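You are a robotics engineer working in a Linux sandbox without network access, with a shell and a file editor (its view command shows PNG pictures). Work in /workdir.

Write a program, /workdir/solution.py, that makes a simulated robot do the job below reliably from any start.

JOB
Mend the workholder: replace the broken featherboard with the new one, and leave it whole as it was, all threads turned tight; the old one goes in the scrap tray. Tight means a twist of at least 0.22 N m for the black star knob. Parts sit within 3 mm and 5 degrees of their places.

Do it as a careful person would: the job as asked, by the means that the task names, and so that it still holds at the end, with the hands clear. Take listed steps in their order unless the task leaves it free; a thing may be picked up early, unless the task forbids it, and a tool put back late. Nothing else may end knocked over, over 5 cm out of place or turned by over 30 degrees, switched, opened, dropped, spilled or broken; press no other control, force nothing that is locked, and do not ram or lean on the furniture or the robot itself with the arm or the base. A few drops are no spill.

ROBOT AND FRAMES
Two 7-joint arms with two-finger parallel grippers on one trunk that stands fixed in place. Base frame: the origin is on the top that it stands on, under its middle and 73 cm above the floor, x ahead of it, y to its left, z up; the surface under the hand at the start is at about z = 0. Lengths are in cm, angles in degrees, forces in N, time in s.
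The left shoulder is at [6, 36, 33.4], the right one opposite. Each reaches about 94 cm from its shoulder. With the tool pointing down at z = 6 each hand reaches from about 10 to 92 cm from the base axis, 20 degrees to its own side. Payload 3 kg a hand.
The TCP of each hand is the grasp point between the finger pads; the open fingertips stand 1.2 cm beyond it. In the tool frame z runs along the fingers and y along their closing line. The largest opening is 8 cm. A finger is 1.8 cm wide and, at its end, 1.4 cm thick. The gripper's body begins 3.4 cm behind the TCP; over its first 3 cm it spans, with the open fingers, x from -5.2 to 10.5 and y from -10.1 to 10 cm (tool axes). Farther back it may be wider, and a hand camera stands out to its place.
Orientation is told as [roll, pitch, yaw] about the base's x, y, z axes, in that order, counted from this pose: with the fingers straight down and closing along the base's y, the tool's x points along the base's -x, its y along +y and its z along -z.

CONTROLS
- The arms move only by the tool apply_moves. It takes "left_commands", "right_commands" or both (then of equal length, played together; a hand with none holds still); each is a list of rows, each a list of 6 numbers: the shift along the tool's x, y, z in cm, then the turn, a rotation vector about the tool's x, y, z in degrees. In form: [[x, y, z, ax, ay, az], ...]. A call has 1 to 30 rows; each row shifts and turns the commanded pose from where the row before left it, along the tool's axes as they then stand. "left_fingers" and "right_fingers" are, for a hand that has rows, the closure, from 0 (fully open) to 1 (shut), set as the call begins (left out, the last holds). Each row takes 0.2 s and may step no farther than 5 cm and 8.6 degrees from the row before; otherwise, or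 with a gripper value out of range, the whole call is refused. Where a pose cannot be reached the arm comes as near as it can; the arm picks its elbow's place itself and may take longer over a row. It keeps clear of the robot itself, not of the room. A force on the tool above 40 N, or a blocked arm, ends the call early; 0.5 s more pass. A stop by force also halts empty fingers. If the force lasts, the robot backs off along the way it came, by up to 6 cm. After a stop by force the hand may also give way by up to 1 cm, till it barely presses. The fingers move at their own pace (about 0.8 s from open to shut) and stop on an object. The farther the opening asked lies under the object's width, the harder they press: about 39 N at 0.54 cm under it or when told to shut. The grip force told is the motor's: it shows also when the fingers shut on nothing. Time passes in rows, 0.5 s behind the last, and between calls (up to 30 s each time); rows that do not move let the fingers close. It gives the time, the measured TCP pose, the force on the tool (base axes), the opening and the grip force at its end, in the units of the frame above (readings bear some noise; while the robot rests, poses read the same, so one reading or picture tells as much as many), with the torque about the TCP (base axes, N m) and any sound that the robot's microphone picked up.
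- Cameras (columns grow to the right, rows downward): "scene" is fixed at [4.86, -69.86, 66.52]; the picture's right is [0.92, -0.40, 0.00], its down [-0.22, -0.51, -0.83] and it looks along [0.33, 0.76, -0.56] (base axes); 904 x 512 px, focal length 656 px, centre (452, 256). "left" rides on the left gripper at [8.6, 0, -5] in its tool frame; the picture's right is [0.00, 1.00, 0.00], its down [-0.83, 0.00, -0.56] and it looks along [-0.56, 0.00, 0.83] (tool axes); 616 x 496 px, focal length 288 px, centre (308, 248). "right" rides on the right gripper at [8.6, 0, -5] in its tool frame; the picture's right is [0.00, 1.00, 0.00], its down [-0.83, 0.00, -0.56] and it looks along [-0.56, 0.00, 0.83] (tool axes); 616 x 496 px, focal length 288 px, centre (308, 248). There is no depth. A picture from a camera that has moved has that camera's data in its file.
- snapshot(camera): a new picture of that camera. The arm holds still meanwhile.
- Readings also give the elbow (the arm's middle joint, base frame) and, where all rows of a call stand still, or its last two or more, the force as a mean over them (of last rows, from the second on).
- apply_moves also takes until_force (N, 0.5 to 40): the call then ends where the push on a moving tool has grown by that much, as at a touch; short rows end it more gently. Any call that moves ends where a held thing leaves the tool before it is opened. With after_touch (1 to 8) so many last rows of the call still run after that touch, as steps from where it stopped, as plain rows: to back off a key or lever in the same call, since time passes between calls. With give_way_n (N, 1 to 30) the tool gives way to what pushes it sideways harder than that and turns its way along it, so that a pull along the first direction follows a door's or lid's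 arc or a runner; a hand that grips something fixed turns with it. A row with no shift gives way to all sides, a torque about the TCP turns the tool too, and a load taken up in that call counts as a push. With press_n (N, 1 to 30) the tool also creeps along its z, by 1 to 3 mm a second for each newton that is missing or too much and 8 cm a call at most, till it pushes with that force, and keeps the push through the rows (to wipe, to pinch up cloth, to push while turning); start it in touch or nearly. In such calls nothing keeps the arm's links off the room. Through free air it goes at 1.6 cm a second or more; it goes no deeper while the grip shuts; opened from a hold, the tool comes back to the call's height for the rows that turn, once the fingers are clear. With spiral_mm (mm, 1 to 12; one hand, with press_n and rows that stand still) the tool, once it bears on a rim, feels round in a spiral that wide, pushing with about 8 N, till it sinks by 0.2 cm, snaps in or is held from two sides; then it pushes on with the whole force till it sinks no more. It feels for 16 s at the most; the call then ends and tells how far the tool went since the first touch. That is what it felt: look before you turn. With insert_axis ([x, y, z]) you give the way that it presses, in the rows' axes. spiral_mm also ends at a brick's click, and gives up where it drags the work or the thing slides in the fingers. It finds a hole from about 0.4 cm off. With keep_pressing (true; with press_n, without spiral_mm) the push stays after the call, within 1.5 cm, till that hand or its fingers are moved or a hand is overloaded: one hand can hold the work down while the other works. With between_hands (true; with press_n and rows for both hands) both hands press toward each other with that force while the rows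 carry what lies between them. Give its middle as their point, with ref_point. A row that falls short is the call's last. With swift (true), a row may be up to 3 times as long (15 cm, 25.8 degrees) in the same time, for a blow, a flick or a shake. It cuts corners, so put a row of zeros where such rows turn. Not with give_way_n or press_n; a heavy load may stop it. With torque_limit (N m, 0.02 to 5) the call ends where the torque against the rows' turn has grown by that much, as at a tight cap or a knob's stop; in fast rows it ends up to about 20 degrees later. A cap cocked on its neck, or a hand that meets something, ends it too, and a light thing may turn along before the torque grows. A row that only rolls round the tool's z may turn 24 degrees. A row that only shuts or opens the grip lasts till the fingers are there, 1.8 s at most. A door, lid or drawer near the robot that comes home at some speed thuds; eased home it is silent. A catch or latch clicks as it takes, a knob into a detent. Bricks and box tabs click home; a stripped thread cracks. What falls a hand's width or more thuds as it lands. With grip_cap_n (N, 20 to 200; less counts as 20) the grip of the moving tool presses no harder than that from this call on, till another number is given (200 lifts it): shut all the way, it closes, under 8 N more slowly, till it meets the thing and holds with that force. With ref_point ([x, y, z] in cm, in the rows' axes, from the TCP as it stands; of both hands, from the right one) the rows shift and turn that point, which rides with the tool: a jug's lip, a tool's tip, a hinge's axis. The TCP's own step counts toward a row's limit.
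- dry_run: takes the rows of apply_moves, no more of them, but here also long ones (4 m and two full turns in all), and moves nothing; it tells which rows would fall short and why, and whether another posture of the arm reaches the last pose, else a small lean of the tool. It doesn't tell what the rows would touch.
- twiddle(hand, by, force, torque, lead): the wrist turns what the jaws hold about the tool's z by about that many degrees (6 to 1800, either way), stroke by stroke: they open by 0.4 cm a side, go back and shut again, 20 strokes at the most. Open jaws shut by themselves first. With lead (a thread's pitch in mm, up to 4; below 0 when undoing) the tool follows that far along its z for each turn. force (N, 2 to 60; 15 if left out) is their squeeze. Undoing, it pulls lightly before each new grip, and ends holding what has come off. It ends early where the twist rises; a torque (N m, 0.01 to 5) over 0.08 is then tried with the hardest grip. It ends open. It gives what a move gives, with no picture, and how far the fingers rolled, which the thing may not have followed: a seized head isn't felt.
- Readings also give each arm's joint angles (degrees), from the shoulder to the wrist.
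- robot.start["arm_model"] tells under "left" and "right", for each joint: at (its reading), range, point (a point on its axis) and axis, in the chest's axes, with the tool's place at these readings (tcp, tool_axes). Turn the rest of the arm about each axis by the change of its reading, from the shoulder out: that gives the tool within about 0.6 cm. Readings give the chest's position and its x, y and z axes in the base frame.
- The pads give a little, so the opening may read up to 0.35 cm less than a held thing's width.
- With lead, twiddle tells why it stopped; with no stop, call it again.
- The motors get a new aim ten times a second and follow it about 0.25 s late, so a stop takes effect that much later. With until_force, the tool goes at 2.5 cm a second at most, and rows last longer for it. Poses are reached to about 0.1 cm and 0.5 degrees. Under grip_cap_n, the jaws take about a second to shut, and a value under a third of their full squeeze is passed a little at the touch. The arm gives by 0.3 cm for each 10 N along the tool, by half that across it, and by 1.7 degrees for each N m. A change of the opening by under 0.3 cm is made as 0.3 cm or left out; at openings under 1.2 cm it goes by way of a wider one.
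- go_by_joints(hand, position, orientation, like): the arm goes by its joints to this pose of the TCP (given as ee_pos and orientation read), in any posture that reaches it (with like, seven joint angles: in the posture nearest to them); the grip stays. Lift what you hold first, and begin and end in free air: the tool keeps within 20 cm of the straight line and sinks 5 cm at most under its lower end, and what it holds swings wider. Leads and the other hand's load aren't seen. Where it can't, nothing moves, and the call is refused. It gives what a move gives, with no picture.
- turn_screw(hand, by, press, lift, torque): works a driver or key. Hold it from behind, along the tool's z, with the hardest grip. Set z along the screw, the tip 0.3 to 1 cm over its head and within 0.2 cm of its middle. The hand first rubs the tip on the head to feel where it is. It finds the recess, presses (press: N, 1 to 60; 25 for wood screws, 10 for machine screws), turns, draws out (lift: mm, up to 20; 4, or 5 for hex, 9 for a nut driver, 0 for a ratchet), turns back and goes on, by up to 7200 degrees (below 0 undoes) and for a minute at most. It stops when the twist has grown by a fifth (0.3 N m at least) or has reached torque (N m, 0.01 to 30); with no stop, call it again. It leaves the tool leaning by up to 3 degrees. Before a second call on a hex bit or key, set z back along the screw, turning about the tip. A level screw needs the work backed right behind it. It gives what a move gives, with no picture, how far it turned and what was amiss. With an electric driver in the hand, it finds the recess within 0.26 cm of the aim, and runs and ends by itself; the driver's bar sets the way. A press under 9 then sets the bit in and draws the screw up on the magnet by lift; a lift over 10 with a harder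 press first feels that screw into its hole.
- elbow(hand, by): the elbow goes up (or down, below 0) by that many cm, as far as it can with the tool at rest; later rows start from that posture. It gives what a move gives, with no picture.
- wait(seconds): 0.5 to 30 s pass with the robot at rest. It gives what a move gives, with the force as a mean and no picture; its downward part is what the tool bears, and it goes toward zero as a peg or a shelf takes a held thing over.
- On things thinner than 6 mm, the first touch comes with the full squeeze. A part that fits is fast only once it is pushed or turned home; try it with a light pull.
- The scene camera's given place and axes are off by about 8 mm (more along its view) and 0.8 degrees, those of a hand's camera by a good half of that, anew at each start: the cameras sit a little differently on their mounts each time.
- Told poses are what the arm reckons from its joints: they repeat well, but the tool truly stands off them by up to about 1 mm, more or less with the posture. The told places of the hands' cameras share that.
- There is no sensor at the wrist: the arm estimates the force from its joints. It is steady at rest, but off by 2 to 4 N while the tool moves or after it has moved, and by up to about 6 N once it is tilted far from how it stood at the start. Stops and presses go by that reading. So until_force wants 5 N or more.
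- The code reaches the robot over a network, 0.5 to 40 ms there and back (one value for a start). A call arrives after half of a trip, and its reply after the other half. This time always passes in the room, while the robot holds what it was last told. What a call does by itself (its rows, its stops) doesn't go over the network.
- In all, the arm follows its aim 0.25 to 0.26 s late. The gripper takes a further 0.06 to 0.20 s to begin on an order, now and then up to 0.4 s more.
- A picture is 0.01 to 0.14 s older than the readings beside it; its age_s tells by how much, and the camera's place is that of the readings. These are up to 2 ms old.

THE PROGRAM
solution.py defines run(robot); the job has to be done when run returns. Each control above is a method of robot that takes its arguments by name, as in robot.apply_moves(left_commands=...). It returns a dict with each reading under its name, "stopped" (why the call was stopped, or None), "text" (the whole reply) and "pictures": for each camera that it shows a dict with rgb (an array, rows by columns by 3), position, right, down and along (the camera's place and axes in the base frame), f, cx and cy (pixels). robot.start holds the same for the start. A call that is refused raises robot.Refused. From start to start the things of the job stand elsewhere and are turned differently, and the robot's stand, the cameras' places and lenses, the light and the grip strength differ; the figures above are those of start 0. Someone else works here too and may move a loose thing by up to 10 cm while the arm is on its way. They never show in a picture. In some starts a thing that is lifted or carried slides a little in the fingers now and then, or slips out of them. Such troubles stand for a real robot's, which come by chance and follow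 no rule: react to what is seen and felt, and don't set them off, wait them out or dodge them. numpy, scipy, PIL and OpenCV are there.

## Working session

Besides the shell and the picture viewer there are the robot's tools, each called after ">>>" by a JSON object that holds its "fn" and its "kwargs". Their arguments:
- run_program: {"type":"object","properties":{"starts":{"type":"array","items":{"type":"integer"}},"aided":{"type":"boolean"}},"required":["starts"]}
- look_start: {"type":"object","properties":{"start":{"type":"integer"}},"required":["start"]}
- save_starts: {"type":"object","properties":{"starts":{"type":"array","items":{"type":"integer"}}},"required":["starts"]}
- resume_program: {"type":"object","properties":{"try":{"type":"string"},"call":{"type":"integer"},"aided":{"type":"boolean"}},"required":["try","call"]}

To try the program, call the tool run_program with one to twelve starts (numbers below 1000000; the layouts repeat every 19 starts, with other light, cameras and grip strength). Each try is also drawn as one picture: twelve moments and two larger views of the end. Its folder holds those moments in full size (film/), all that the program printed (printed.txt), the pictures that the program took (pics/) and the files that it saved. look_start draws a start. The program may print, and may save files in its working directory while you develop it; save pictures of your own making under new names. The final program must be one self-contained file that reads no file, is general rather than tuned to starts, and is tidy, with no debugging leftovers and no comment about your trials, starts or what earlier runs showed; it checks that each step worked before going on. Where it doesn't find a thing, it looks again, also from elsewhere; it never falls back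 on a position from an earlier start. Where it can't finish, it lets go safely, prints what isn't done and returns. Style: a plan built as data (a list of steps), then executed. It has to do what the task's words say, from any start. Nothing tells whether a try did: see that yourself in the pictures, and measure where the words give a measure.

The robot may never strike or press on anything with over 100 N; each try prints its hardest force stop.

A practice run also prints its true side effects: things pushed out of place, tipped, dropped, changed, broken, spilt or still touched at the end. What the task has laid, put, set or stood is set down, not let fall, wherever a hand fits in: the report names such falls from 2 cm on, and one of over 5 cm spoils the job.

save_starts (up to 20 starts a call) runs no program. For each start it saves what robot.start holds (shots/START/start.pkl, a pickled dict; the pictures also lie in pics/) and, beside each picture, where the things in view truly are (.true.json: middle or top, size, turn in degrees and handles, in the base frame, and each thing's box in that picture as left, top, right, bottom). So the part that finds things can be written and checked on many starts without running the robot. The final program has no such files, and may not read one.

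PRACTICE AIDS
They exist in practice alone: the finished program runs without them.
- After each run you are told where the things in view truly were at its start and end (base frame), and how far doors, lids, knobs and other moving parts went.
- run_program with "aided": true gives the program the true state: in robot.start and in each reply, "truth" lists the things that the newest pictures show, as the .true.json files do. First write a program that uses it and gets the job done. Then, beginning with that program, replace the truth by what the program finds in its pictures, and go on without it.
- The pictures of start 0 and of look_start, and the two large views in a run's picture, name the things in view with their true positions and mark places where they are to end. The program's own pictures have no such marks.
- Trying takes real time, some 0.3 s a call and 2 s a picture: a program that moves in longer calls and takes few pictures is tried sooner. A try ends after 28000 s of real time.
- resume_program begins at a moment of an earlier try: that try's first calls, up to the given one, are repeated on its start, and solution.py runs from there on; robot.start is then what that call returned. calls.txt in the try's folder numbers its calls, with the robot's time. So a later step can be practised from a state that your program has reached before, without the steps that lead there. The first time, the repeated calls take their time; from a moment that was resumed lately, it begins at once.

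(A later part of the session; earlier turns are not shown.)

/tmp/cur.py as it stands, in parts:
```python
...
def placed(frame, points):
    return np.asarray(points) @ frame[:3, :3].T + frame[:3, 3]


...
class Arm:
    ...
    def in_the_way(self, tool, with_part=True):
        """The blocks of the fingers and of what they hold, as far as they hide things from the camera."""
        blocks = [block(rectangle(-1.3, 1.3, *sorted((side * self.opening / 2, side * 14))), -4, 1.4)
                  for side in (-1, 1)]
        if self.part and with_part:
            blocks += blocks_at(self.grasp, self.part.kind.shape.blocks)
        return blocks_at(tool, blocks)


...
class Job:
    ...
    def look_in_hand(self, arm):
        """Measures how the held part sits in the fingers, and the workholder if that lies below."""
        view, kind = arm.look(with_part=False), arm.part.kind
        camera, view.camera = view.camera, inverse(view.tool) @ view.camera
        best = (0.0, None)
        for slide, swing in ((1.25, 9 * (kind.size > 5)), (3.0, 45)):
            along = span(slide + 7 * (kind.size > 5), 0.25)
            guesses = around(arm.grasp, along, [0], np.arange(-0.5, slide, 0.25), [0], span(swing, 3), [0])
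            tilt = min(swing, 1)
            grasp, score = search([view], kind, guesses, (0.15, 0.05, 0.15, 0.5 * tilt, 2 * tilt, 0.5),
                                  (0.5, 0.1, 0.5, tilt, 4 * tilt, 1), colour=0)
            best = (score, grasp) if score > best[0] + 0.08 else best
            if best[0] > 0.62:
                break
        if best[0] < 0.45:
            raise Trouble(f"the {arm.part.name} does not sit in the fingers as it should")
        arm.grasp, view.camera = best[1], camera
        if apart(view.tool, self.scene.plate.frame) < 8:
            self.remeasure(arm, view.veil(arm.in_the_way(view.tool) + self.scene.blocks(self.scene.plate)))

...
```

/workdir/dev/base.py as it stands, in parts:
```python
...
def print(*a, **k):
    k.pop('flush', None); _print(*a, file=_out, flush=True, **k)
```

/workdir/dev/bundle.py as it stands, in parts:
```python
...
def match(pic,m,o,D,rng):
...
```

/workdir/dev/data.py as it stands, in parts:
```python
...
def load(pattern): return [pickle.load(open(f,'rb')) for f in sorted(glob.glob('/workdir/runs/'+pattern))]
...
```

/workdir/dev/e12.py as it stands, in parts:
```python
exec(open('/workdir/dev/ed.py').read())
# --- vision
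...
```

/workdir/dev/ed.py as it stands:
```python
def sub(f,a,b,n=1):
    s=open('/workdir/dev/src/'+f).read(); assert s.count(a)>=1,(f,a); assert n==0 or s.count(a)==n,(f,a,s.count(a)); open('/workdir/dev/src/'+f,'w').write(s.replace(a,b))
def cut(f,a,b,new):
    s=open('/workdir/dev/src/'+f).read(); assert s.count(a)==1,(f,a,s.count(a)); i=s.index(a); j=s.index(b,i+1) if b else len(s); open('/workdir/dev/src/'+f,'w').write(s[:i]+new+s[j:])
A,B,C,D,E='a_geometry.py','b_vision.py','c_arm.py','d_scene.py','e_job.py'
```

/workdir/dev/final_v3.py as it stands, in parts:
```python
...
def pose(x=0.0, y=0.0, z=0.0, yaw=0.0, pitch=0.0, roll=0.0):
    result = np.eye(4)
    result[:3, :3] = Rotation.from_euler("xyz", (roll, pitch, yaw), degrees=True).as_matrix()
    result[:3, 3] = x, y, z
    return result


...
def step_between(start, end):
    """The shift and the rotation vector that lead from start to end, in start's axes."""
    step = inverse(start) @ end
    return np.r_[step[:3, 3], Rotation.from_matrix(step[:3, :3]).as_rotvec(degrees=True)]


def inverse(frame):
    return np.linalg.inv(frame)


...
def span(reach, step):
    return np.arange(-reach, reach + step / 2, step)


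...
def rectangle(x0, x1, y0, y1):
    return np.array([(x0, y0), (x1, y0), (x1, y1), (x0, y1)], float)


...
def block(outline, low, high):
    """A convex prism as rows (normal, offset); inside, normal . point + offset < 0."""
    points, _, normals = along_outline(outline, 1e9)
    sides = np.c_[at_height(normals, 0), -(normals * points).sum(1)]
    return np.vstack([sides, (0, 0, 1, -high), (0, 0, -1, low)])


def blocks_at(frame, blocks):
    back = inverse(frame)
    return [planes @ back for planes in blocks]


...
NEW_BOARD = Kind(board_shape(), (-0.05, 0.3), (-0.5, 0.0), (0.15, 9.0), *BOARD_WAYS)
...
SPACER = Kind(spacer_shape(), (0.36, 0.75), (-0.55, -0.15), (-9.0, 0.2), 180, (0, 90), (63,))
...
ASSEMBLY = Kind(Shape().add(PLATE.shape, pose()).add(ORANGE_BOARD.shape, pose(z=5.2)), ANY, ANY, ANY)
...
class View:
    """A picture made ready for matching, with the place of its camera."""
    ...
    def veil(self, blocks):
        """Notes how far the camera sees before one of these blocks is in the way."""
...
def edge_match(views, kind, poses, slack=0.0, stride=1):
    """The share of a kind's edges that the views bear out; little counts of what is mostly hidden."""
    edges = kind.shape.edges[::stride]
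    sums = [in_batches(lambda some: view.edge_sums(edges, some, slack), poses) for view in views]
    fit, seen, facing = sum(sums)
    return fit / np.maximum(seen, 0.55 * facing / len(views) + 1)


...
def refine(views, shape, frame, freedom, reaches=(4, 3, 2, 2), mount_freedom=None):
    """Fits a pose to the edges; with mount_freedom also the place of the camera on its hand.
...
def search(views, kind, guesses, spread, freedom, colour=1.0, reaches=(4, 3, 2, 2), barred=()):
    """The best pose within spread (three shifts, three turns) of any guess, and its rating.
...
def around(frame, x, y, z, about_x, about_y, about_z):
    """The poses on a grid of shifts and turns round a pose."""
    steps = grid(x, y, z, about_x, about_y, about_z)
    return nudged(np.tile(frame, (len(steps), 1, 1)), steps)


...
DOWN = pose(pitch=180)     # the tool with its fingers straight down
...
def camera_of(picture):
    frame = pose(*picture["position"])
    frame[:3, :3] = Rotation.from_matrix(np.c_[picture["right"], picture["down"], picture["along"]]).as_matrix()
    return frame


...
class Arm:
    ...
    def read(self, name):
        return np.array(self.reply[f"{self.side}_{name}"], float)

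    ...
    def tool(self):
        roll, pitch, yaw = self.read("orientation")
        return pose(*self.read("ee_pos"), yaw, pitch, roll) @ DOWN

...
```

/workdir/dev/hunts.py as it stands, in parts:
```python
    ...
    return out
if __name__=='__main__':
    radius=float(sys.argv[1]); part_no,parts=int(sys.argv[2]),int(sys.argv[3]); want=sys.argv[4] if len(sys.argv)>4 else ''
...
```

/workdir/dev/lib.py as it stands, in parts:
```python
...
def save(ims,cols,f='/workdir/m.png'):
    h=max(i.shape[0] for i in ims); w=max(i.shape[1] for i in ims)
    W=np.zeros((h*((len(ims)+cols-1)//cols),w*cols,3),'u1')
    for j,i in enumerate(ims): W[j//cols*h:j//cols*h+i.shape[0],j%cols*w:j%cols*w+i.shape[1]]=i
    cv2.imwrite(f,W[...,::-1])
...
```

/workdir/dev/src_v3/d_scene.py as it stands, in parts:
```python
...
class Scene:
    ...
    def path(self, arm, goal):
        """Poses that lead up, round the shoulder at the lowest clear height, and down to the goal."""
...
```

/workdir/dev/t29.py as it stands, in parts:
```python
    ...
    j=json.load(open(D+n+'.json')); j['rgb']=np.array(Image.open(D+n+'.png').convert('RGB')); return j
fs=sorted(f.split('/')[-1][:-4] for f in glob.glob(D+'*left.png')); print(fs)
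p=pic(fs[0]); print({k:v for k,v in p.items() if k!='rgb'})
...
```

View /tmp/m.png

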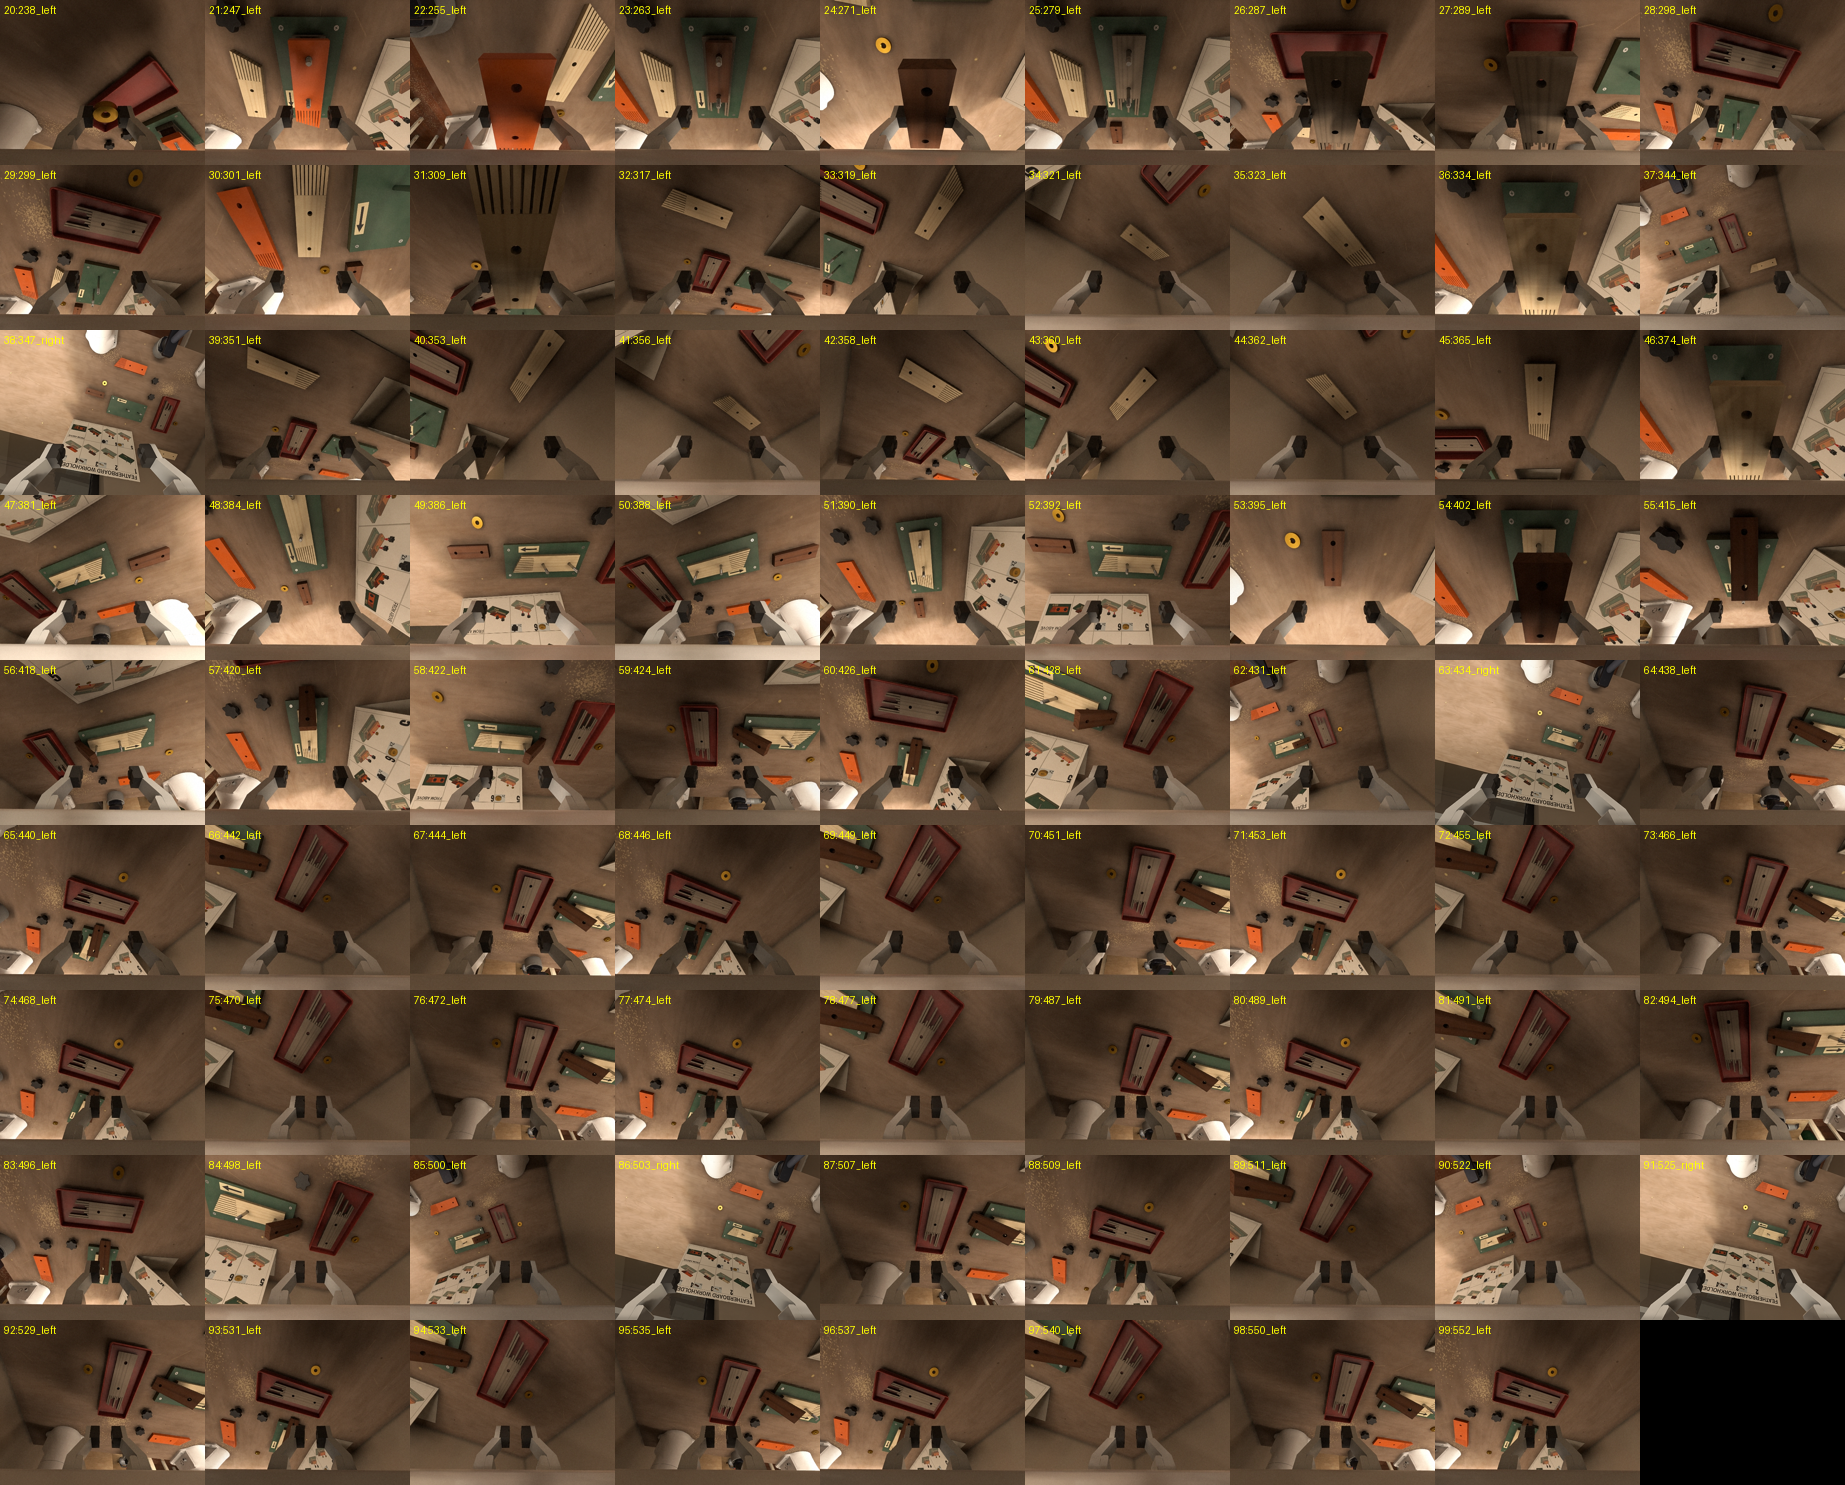

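```bash
cd /workdir && cat > dev/t34.py <<'E'
import sys,json,glob,pickle,numpy as np,cv2
from PIL import Image
ns={}
exec(open(sys.argv[1] if len(sys.argv)>1 else 'dev/final_v3.py').read(),ns); globals().update(ns)
np.set_printoptions(precision=2,suppress=True)
D='runs/043_start411/pics/'
def pic(n):
    j=json.load(open(D+n+'.json')); j['rgb']=np.array(Image.open(D+n+'.png').convert('RGB')); return j
fs=sorted(f.split('/')[-1][:-4] for f in glob.glob(D+'*left.png'))
plate=pose(40.5,-4.5,0,-90)
cal=[f for f in fs if 20<pic(f)['position'][2]<26][:5]
views=[View(pic(n),camera_of(pic(n))) for n in cal]
mount=np.eye(4); frame=plate
for reaches in ((20,14,10,8),(8,6,4,3,2),(2,2,2)):
    frame,c=refine(views,ASSEMBLY.shape,frame,(0.05,0.05,0,0,0,0.1),reaches,(0.6,0.6,1,0.7,0.7,0.7)); mount=mount@c
print(cal,step_between(np.eye(4),mount),[round(edge_match([v],ASSEMBLY,frame[None])[0],2) for v in views])
lens=np.eye(4); lens[:3,:3]=Rotation.from_matrix(np.c_[(0,1,0),(-.83,0,-.56),(-.56,0,.83)]).as_matrix(); lens[:3,3]=8.6,0,-5
def view(n,opening):
    told=camera_of(pic(n)); v=View(pic(n),told@mount); v.tool=told@inverse(lens)
    v.own=blocks_at(v.tool,[block(rectangle(-1.3,1.3,*sorted((s*opening/2,s*14))),-4,1.4) for s in(-1,1)]); return v.veil(v.own)
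if __name__=='__main__':
  for n in ('334_left','374_left','381_left','395_left','402_left','415_left'): print(n,view(n,4).tool[:3,3])
  for n,kind,hold,op in (('402_left',SPACER,1.6,4),('271_left',SPACER,1.6,4),('334_left',NEW_BOARD,1.75,5.4),('374_left',NEW_BOARD,1.75,5.4)):
    v=view(n,op); v.camera=inverse(v.tool)@v.camera; g0=inverse(pose(z=hold)@DOWN)
    for slide,swing in ((1.25,9),(3.0,45)):
      for reach in (7,0):
        guesses=around(g0,span(slide+reach,0.25),[0],np.arange(-0.5,slide,0.25),[0],span(swing,3),[0])
        g,s=search([v],kind,guesses,(0.15,0.05,0.15,0.5,2,0.5),(0.5,0.1,0.5,1,4,1),colour=0)
        print(n,slide,reach,g[:3,3],step_between(g0,g)[3:],round(s,2))
  W=Image.new('RGB',(616*3,496))
  for i,n in enumerate(('334_left','402_left','415_left')): W.paste(Image.open(D+n+'.png'),(616*i,0))
  W.save('/tmp/m.png')
E
python3 dev/t34.py
```

```text
['028_left', '031_left', '034_left', '037_left', '039_left'] [-0.33  0.74 -1.05  0.13 -0.24 -0.33] [np.float64(0.74), np.float64(0.73), np.float64(0.79), np.float64(0.64), np.float64(0.74)]
334_left [40.63 -4.02 13.44]
374_left [40.71 -4.3  13.42]
381_left [ 45.37 -19.37  23.92]
395_left [ 36.73 -31.09  13.48]
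402_left [40.7  -4.27 13.48]
415_left [40.75  3.97 13.23]
402_left 1.25 7 [-0.16 -0.02  1.56] [-0.24  0.15  0.07] 0.87
402_left 1.25 0 [-0.16 -0.02  1.56] [-0.23  0.15  0.08] 0.87
402_left 3.0 7 [-9.95  0.02  1.  ] [-0.35 22.79 -0.46] 0.94
402_left 3.0 0 [-0.16 -0.02  1.56] [-0.24  0.15  0.08] 0.87
271_left 1.25 7 [-0.28 -0.01  1.58] [ 0.32 -0.02  0.25] 0.93
271_left 1.25 0 [-0.28 -0.01  1.58] [ 0.28 -0.01  0.25] 0.93
271_left 3.0 7 [-10.2    0.02   0.93] [-0.06 21.03  0.51] 1.0
271_left 3.0 0 [-0.28 -0.01  1.58] [ 0.32 -0.02  0.25] 0.93
334_left 1.25 7 [ 0.08 -0.02  1.72] [-0.21  0.09  0.41] 0.67
334_left 1.25 0 [ 0.08 -0.02  1.72] [-0.23  0.08  0.41] 0.67
334_left 3.0 7 [-9.57  0.02  2.18] [ 0.02 20.96  0.18] 0.87
334_left 3.0 0 [ 0.08 -0.02  1.72] [-0.15  0.09  0.41] 0.67
374_left 1.25 7 [-0.12 -0.02  1.73] [-0.28  0.08  0.  ] 0.67
374_left 1.25 0 [-0.12 -0.02  1.73] [-0.17  0.08  0.01] 0.67
374_left 3.0 7 [-9.85 -0.06  2.28] [-0.12 20.86 -0.01] 0.89
374_left 3.0 0 [-0.12 -0.02  1.73] [-0.04  0.08  0.01] 0.67
```

View /tmp/m.png

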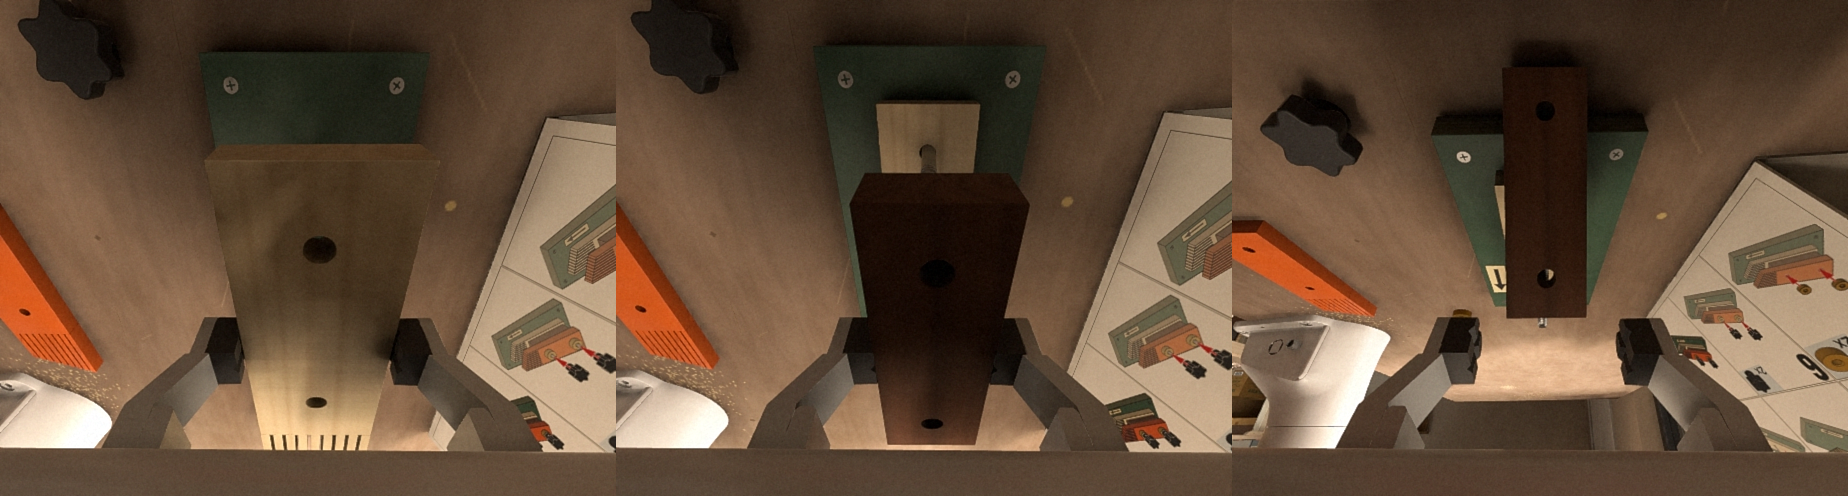

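```bash
cd /workdir && cp -r dev/src dev/src_v10 && python3 - <<'E'
exec(open('dev/ed.py').read())
sub(C,'''        """The blocks of the fingers and of what they hold, as far as they hide things from the camera."""
        blocks = [block(rectangle(-1.3, 1.3, *sorted((side * self.opening / 2, side * 14))), -4, 1.4)
                  for side in (-1, 1)]
''','''        """The blocks of the gripper and of what it holds, as far as they hide things from the camera."""
        blocks = [block(rectangle(-1.3, 1.3, *sorted((side * self.opening / 2, side * 14))), -4, 1.4)
                  for side in (-1, 1)] + [block(rectangle(-2.3, 2.3, -14, 14), -10, -3.4)]
''')
sub(E,'''        best = (0.0, None)
        for slide, swing in ((1.25, 9 * (kind.size > 5)), (3.0, 45)):
            along = span(slide + 7 * (kind.size > 5), 0.25)
            guesses = around(arm.grasp, along, [0], np.arange(-0.5, slide, 0.25), [0], span(swing, 3), [0])
            tilt = min(swing, 1)
            grasp, score = search([view], kind, guesses, (0.15, 0.05, 0.15, 0.5 * tilt, 2 * tilt, 0.5),
                                  (0.5, 0.1, 0.5, tilt, 4 * tilt, 1), colour=0)
''','''        reach = np.ptp(kind.shape.edges[:, 0, 0]) / 2 + 0.5
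        beyond_fingers = [block(rectangle(*ends, -50, 50), -50, 50) for ends in ((-50, -reach), (reach, 50))]
        best = (0.0, None)
        for slide, swing in ((1.25, 9 * (kind.size > 5)), (3.0, 45)):
            along = span(slide + 7 * (kind.size > 5), 0.25)
            guesses = around(arm.grasp, along, [0], np.arange(-0.5, slide, 0.25), [0], span(swing, 3), [0])
            tilt = min(swing, 1)
            grasp, score = search([view], kind, guesses, (0.15, 0.05, 0.15, 0.5 * tilt, 2 * tilt, 0.5),
                                  (0.5, 0.1, 0.5, tilt, 4 * tilt, 1), colour=0, barred=beyond_fingers)
''')
E
cat dev/src/[a-e]_*.py > /tmp/cur.py
cat > dev/t35.py <<'E'
import sys
__name__='x'
exec(open('dev/t34.py').read())
told=camera_of(pic('402_left')); tool=told@inverse(lens); cam=inverse(tool)@told@mount; p=pic('402_left')
print('camera in tool',cam[:3,3])
for x in (2.0,2.3,2.6,3):
    q=placed(inverse(cam),np.array([x,0,-3.4])); print(x,'row',p['cy']+p['f']*q[1]/q[2])
for n,kind,hold,op in (('402_left',SPACER,1.6,4),('334_left',NEW_BOARD,1.75,5.4),('374_left',NEW_BOARD,1.75,5.4)):
  for body in (0,1):
    v=view(n,op); v.veil(v.own+body*blocks_at(v.tool,[block(rectangle(-2.3,2.3,-14,14),-10,-3.4)])); v.camera=inverse(v.tool)@v.camera; g0=inverse(pose(z=hold)@DOWN)
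    reach = np.ptp(kind.shape.edges[:, 0, 0]) / 2 + 0.5
    B=[block(rectangle(*ends, -50, 50), -50, 50) for ends in ((-50, -reach), (reach, 50))]
    out=[]
    for slide,swing,lo,hi in ((1.25,9,-1.25,1.25),(1.25,9,-8.25,-3),(3.0,45,-10,-3),(3,45,3,10)):
        guesses=around(g0,np.arange(lo,hi+.01,0.25),[0],np.arange(-0.5,slide,0.25),[0],span(swing,3),[0])
        for b in ((),B):
            g,s=search([v],kind,guesses,(0.15,0.05,0.15,0.5,2,0.5),(0.5,0.1,0.5,1,4,1),colour=0,barred=b)
            out.append('%5.1f/%3.0f:%.2f'%(g[0,3],step_between(g0,g)[4],s))
    print(n,'body',body,' '.join(out),flush=True)
E
python3 dev/t35.py /tmp/cur.py
```

```text
['028_left', '031_left', '034_left', '037_left', '039_left'] [-0.33  0.74 -1.05  0.13 -0.24 -0.33] [np.float64(0.74), np.float64(0.73), np.float64(0.79), np.float64(0.64), np.float64(0.74)]
camera in tool [ 8.58 -0.33 -6.29]
2.0 row 430.79121444521684
2.3 row 423.8289662973733
2.6 row 416.4600321457738
3 row 405.9380793432971
402_left body 0  -0.2/  0:0.87  -0.2/  0:0.87  -3.1/ 11:0.46  -3.0/ 11:0.43  -9.9/ 23:0.94  -5.3/ 21:0.93   8.1/  5:0.54   6.4/  0:0.41
402_left body 1  -0.2/  0:0.83  -0.2/  0:0.83  -3.2/  0:0.43  -3.2/  0:0.44  -3.2/  0:0.45  -3.2/  0:0.45   8.1/  5:0.54   6.4/  3:0.40
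334_left body 0   0.1/  0:0.67   0.1/  0:0.67  -4.2/  0:0.39  -4.0/ -0:0.38  -9.3/ 21:0.89  -7.0/ 21:0.88   8.1/  0:0.61   8.1/  0:0.61
334_left body 1   0.1/  0:0.83   0.1/  0:0.83  -2.8/  0:0.46  -2.9/  0:0.46  -2.8/  0:0.45  -2.8/  0:0.45   8.1/  0:0.61   8.1/  0:0.61
374_left body 0  -0.1/  0:0.67  -0.1/  0:0.67  -4.3/  0:0.38  -4.1/ -0:0.40  -9.4/ 21:0.87  -6.6/ 21:0.80   7.9/  0:0.61   7.9/  0:0.61
374_left body 1  -0.1/  0:0.83  -0.1/  0:0.83  -2.7/  0:0.43  -3.1/  0:0.43  -3.1/  0:0.43  -3.1/  0:0.43   7.9/ -0:0.60   7.9/ -0:0.60
```

```bash
cd /workdir && cat > dev/t36.py <<'E'
import re,glob,pickle,os,numpy as np
rows=[]
for d in sorted(glob.glob('runs/0[234]*_start*')):
    if not os.path.exists(d+'/log.txt'): continue
    n=None
    for l in open(d+'/log.txt'):
        m=re.search(r'snap s(\d+)',l)
        if m: n=m[1]
        m=re.match(r'  > look_in_hand \w+ \((\[.*?\])',l)
        if m and os.path.exists(f'{d}/s{n}.pkl'):
            s=pickle.load(open(f'{d}/s{n}.pkl','rb'))
            if s.get('held'):
                g=np.array(eval(m[1])); rows.append((d,n,s['held'][0],g-s['held'][1][:3,3],(s['lens']@s['mount'])[:3,3]))
pickle.dump(rows,open('/tmp/inhand.pkl','wb')); print(len(rows))
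for r in rows:
    if abs(r[3][0])>1.2 or abs(r[3][2])>1.2: print(r[0],r[1],r[2],r[3].round(1))
z=np.array([v for v in {r[0]:r[4] for r in rows}.values()]); print(len(z),z.mean(0),z.std(0),z.min(0),z.max(0))
E
timeout 200 python3 dev/t36.py
```

```text
1437
runs/022_start0 008 rear knob [0.4 0.  2.8]
runs/022_start10 076 new featherboard [-8.1  0.   0. ]
runs/025_start68 022 front knob [ 1.2 -0.1  2.2]
runs/025_start68 056 orange featherboard [ 8.  -0.1  0. ]
runs/036_start121 067 rear knob [-0.   0.   1.4]
runs/038_start199 025 spacer [-10.   -0.    1.4]
runs/038_start199 034 broken featherboard [-7.9 -0.2  0.5]
runs/038_start199 036 broken featherboard [ 7.9 -0.1 -0.5]
runs/042_start10 019 new featherboard [ 1.7 -0.1 -0.1]
122 [ 8.55511515  0.06305466 -5.07631736] [0.41414616 0.28849014 0.5048246 ] [ 7.46721919 -0.66695388 -6.13601483] [ 9.65723143  0.68667696 -3.77353598]
```

```bash
cd /workdir && ls dev | head -100 && cat dev/build.sh && diff -r dev/src dev/src_v10; cat dev/t35.py
```

```text
base.py
build.sh
bundle.pkl
bundle.py
calls.py
colstat.py
data.py
e1.py
e10.py
e11.py
e12.py
e2.py
e3.py
e4.py
e5.py
e6.py
e7.py
e8.py
e9.py
ed.py
final_v1.py
final_v2.py
final_v3.py
harness.py
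hh.sh
hunts.py
inj_alley.py
inj_drag.py
inj_drop.py
inj_flip.py
inj_flip2.py
inj_lift.py
inj_side.py
lay.pkl
lg.sh
lib.py
mix.py
mklay.py
mont.py
mount0.pkl
mount1.pkl
mount11.pkl
mount2.pkl
mount3.pkl
mount4.pkl
mount6.pkl
mount9.pkl
mpics.py
ortho.py
ov.sh
plansim.py
probe_hand.py
rect.py
slips.py
src
src_v1
src_v10
src_v2
src_v3
src_v4
src_v5
src_v6
src_v7
src_v8
src_v9
sv.py
sv.sh
sv2.py
t1.py
t10.py
t11.py
t12.py
t13.py
t14.py
t15.py
t16.py
t17.py
t18.py
t19.py
t2.py
t20.py
t21.py
t22.py
t23.py
t24.py
t25.py
t26.py
t27.py
t28.py
t29.py
t3.py
t30.py
t31.py
t32.py
t33.py
t34.py
t35.py
t36.py
t4.py
t5.py
#!/bin/sh
cd /workdir
if [ "$1" = final ]; then cat dev/src/[a-z]_*.py > solution.py; else cat dev/src/[a-z]_*.py dev/harness.py > solution.py; fi
python3 -c "import ast;ast.parse(open('solution.py').read())" && wc -l solution.py
diff -r dev/src/c_arm.py dev/src_v10/c_arm.py
258c258
<         """The blocks of the gripper and of what it holds, as far as they hide things from the camera."""
---
>         """The blocks of the fingers and of what they hold, as far as they hide things from the camera."""
260c260
<                   for side in (-1, 1)] + [block(rectangle(-2.3, 2.3, -14, 14), -10, -3.4)]
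---
>                   for side in (-1, 1)]
diff -r dev/src/e_job.py dev/src_v10/e_job.py
296,297d295
<         reach = np.ptp(kind.shape.edges[:, 0, 0]) / 2 + 0.5
<         beyond_fingers = [block(rectangle(*ends, -50, 50), -50, 50) for ends in ((-50, -reach), (reach, 50))]
304c302
<                                   (0.5, 0.1, 0.5, tilt, 4 * tilt, 1), colour=0, barred=beyond_fingers)
---
>                                   (0.5, 0.1, 0.5, tilt, 4 * tilt, 1), colour=0)
import sys
__name__='x'
exec(open('dev/t34.py').read())
told=camera_of(pic('402_left')); tool=told@inverse(lens); cam=inverse(tool)@told@mount; p=pic('402_left')
print('camera in tool',cam[:3,3])
for x in (2.0,2.3,2.6,3):
    q=placed(inverse(cam),np.array([x,0,-3.4])); print(x,'row',p['cy']+p['f']*q[1]/q[2])
for n,kind,hold,op in (('402_left',SPACER,1.6,4),('334_left',NEW_BOARD,1.75,5.4),('374_left',NEW_BOARD,1.75,5.4)):
  for body in (0,1):
    v=view(n,op); v.veil(v.own+body*blocks_at(v.tool,[block(rectangle(-2.3,2.3,-14,14),-10,-3.4)])); v.camera=inverse(v.tool)@v.camera; g0=inverse(pose(z=hold)@DOWN)
    reach = np.ptp(kind.shape.edges[:, 0, 0]) / 2 + 0.5
    B=[block(rectangle(*ends, -50, 50), -50, 50) for ends in ((-50, -reach), (reach, 50))]
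    out=[]
    for slide,swing,lo,hi in ((1.25,9,-1.25,1.25),(1.25,9,-8.25,-3),(3.0,45,-10,-3),(3,45,3,10)):
        guesses=around(g0,np.arange(lo,hi+.01,0.25),[0],np.arange(-0.5,slide,0.25),[0],span(swing,3),[0])
        for b in ((),B):
            g,s=search([v],kind,guesses,(0.15,0.05,0.15,0.5,2,0.5),(0.5,0.1,0.5,1,4,1),colour=0,barred=b)
            out.append('%5.1f/%3.0f:%.2f'%(g[0,3],step_between(g0,g)[4],s))
    print(n,'body',body,' '.join(out),flush=True)
```

```bash
cd /workdir && wc -l solution.py && grep -n "def look_in_hand" -A70 dev/src/*.py | head -150; cat dev/t36.py
```

```text
2063 solution.py
dev/src/e_job.py:292:    def look_in_hand(self, arm):
dev/src/e_job.py-293-        """Measures how the held part sits in the fingers, and the workholder if that lies below."""
dev/src/e_job.py-294-        view, kind = arm.look(with_part=False), arm.part.kind
dev/src/e_job.py-295-        camera, view.camera = view.camera, inverse(view.tool) @ view.camera
dev/src/e_job.py-296-        reach = np.ptp(kind.shape.edges[:, 0, 0]) / 2 + 0.5
dev/src/e_job.py-297-        beyond_fingers = [block(rectangle(*ends, -50, 50), -50, 50) for ends in ((-50, -reach), (reach, 50))]
dev/src/e_job.py-298-        best = (0.0, None)
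dev/src/e_job.py-299-        for slide, swing in ((1.25, 9 * (kind.size > 5)), (3.0, 45)):
dev/src/e_job.py-300-            along = span(slide + 7 * (kind.size > 5), 0.25)
dev/src/e_job.py-301-            guesses = around(arm.grasp, along, [0], np.arange(-0.5, slide, 0.25), [0], span(swing, 3), [0])
dev/src/e_job.py-302-            tilt = min(swing, 1)
dev/src/e_job.py-303-            grasp, score = search([view], kind, guesses, (0.15, 0.05, 0.15, 0.5 * tilt, 2 * tilt, 0.5),
dev/src/e_job.py-304-                                  (0.5, 0.1, 0.5, tilt, 4 * tilt, 1), colour=0, barred=beyond_fingers)
dev/src/e_job.py-305-            best = (score, grasp) if score > best[0] + 0.08 else best
dev/src/e_job.py-306-            if best[0] > 0.62:
dev/src/e_job.py-307-                break
dev/src/e_job.py-308-        if best[0] < 0.45:
dev/src/e_job.py-309-            raise Trouble(f"the {arm.part.name} does not sit in the fingers as it should")
dev/src/e_job.py-310-        arm.grasp, view.camera = best[1], camera
dev/src/e_job.py-311-        if apart(view.tool, self.scene.plate.frame) < 8:
dev/src/e_job.py-312-            self.remeasure(arm, view.veil(arm.in_the_way(view.tool) + self.scene.blocks(self.scene.plate)))
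dev/src/e_job.py-313-
dev/src/e_job.py-314-    # ---- taking and putting
dev/src/e_job.py-315-
dev/src/e_job.py-316-    def drag_clear(self, part):
dev/src/e_job.py-317-        """Slides a part that the fingers cannot get round into the open, under their tips."""
dev/src/e_job.py-318-        haul = None if part.on_studs else self.scene.haul(part)
dev/src/e_job.py-319-        if haul is None:
dev/src/e_job.py-320-            raise Trouble(f"there is no way to take the {part.name}")
dev/src/e_job.py-321-        arm, tool, shift = haul
dev/src/e_job.py-322-        self.attune(arm)
dev/src/e_job.py-323-        arm.fingers(0)
dev/src/e_job.py-324-        self.travel(arm, hovering(tool))
dev/src/e_job.py-325-        self.steer(arm, shifted(tool, z=2.5), 1.5)
dev/src/e_job.py-326-        if self.feel(arm, shifted(tool, z=-1), 0.3, 6):
dev/src/e_job.py-327-            arm.press(5, [arm.aim] * 5 + line_to(arm.aim, shifted(arm.aim, *shift + 0.8 * unit(shift)), 0.2))
dev/src/e_job.py-328-            part.frame = shifted(part.frame, *shift)
dev/src/e_job.py-329-        self.lift(arm)
dev/src/e_job.py-330-        self.hunt(part)
dev/src/e_job.py-331-
dev/src/e_job.py-332-    def approach(self, part, target):
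dev/src/e_job.py-333-        """Puts open fingers round a part, ready for the way to its target; gives the arm."""
dev/src/e_job.py-334-        for _ in range(5):
dev/src/e_job.py-335-            hold, stopover = self.scene.route(part, target)
dev/src/e_job.py-336-            if hold is None:
dev/src/e_job.py-337-                self.drag_clear(part)
dev/src/e_job.py-338-                continue
dev/src/e_job.py-339-            arm, arm.stopover = hold.arm, stopover
dev/src/e_job.py-340-            self.attune(arm, part.on_studs or (target == "studs" and not stopover))
dev/src/e_job.py-341-            if lean(part.frame) > LEVEL or self.sight(arm, part, hovering(part.frame @ inverse(hold.grasp))):
dev/src/e_job.py-342-                break
dev/src/e_job.py-343-        else:
dev/src/e_job.py-344-            raise Trouble(f"the {part.name} is not where it was")
dev/src/e_job.py-345-        tool = part.frame @ inverse(hold.grasp)
dev/src/e_job.py-346-        if part.on_studs:
dev/src/e_job.py-347-            tool[2, 3] = max(tool[2, 3], LOWEST_OVER_STUDS)
dev/src/e_job.py-348-        points = part.kind.shape.points(inverse(tool) @ part.frame)
dev/src/e_job.py-349-        top = points[np.abs(points[:, 0]) < 1.5, 2].min()
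dev/src/e_job.py-350-        near = tool @ pose(z=min(top - 2, (5 - tool[2, 3]) / tool[2, 2], -0.5))
dev/src/e_job.py-351-        arm.fingers(part.width(hold.grasp) + PLAY)
dev/src/e_job.py-352-        self.travel(arm, hovering(near))
dev/src/e_job.py-353-        self.steer(arm, near, 1.5)
dev/src/e_job.py-354-        if self.feel(arm, tool, 0.4, 9) and np.linalg.norm((arm.tool - tool)[:3, 3]) > 0.35:
dev/src/e_job.py-355-            arm.balked.append(tool)
dev/src/e_job.py-356-            raise Trouble(f"something is in the way of the {part.name}")
dev/src/e_job.py-357-        return arm
dev/src/e_job.py-358-
dev/src/e_job.py-359-    @staticmethod
dev/src/e_job.py-360-    def grip(arm, part):
dev/src/e_job.py-361-        width = part.width(inverse(arm.aim) @ part.frame)
dev/src/e_job.py-362-        arm.fingers(0)
import re,glob,pickle,os,numpy as np
rows=[]
for d in sorted(glob.glob('runs/0[234]*_start*')):
    if not os.path.exists(d+'/log.txt'): continue
    n=None
    for l in open(d+'/log.txt'):
        m=re.search(r'snap s(\d+)',l)
        if m: n=m[1]
        m=re.match(r'  > look_in_hand \w+ \((\[.*?\])',l)
        if m and os.path.exists(f'{d}/s{n}.pkl'):
            s=pickle.load(open(f'{d}/s{n}.pkl','rb'))
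            if s.get('held'):
                g=np.array(eval(m[1])); rows.append((d,n,s['held'][0],g-s['held'][1][:3,3],(s['lens']@s['mount'])[:3,3]))
pickle.dump(rows,open('/tmp/inhand.pkl','wb')); print(len(rows))
for r in rows:
    if abs(r[3][0])>1.2 or abs(r[3][2])>1.2: print(r[0],r[1],r[2],r[3].round(1))
z=np.array([v for v in {r[0]:r[4] for r in rows}.values()]); print(len(z),z.mean(0),z.std(0),z.min(0),z.max(0))
```

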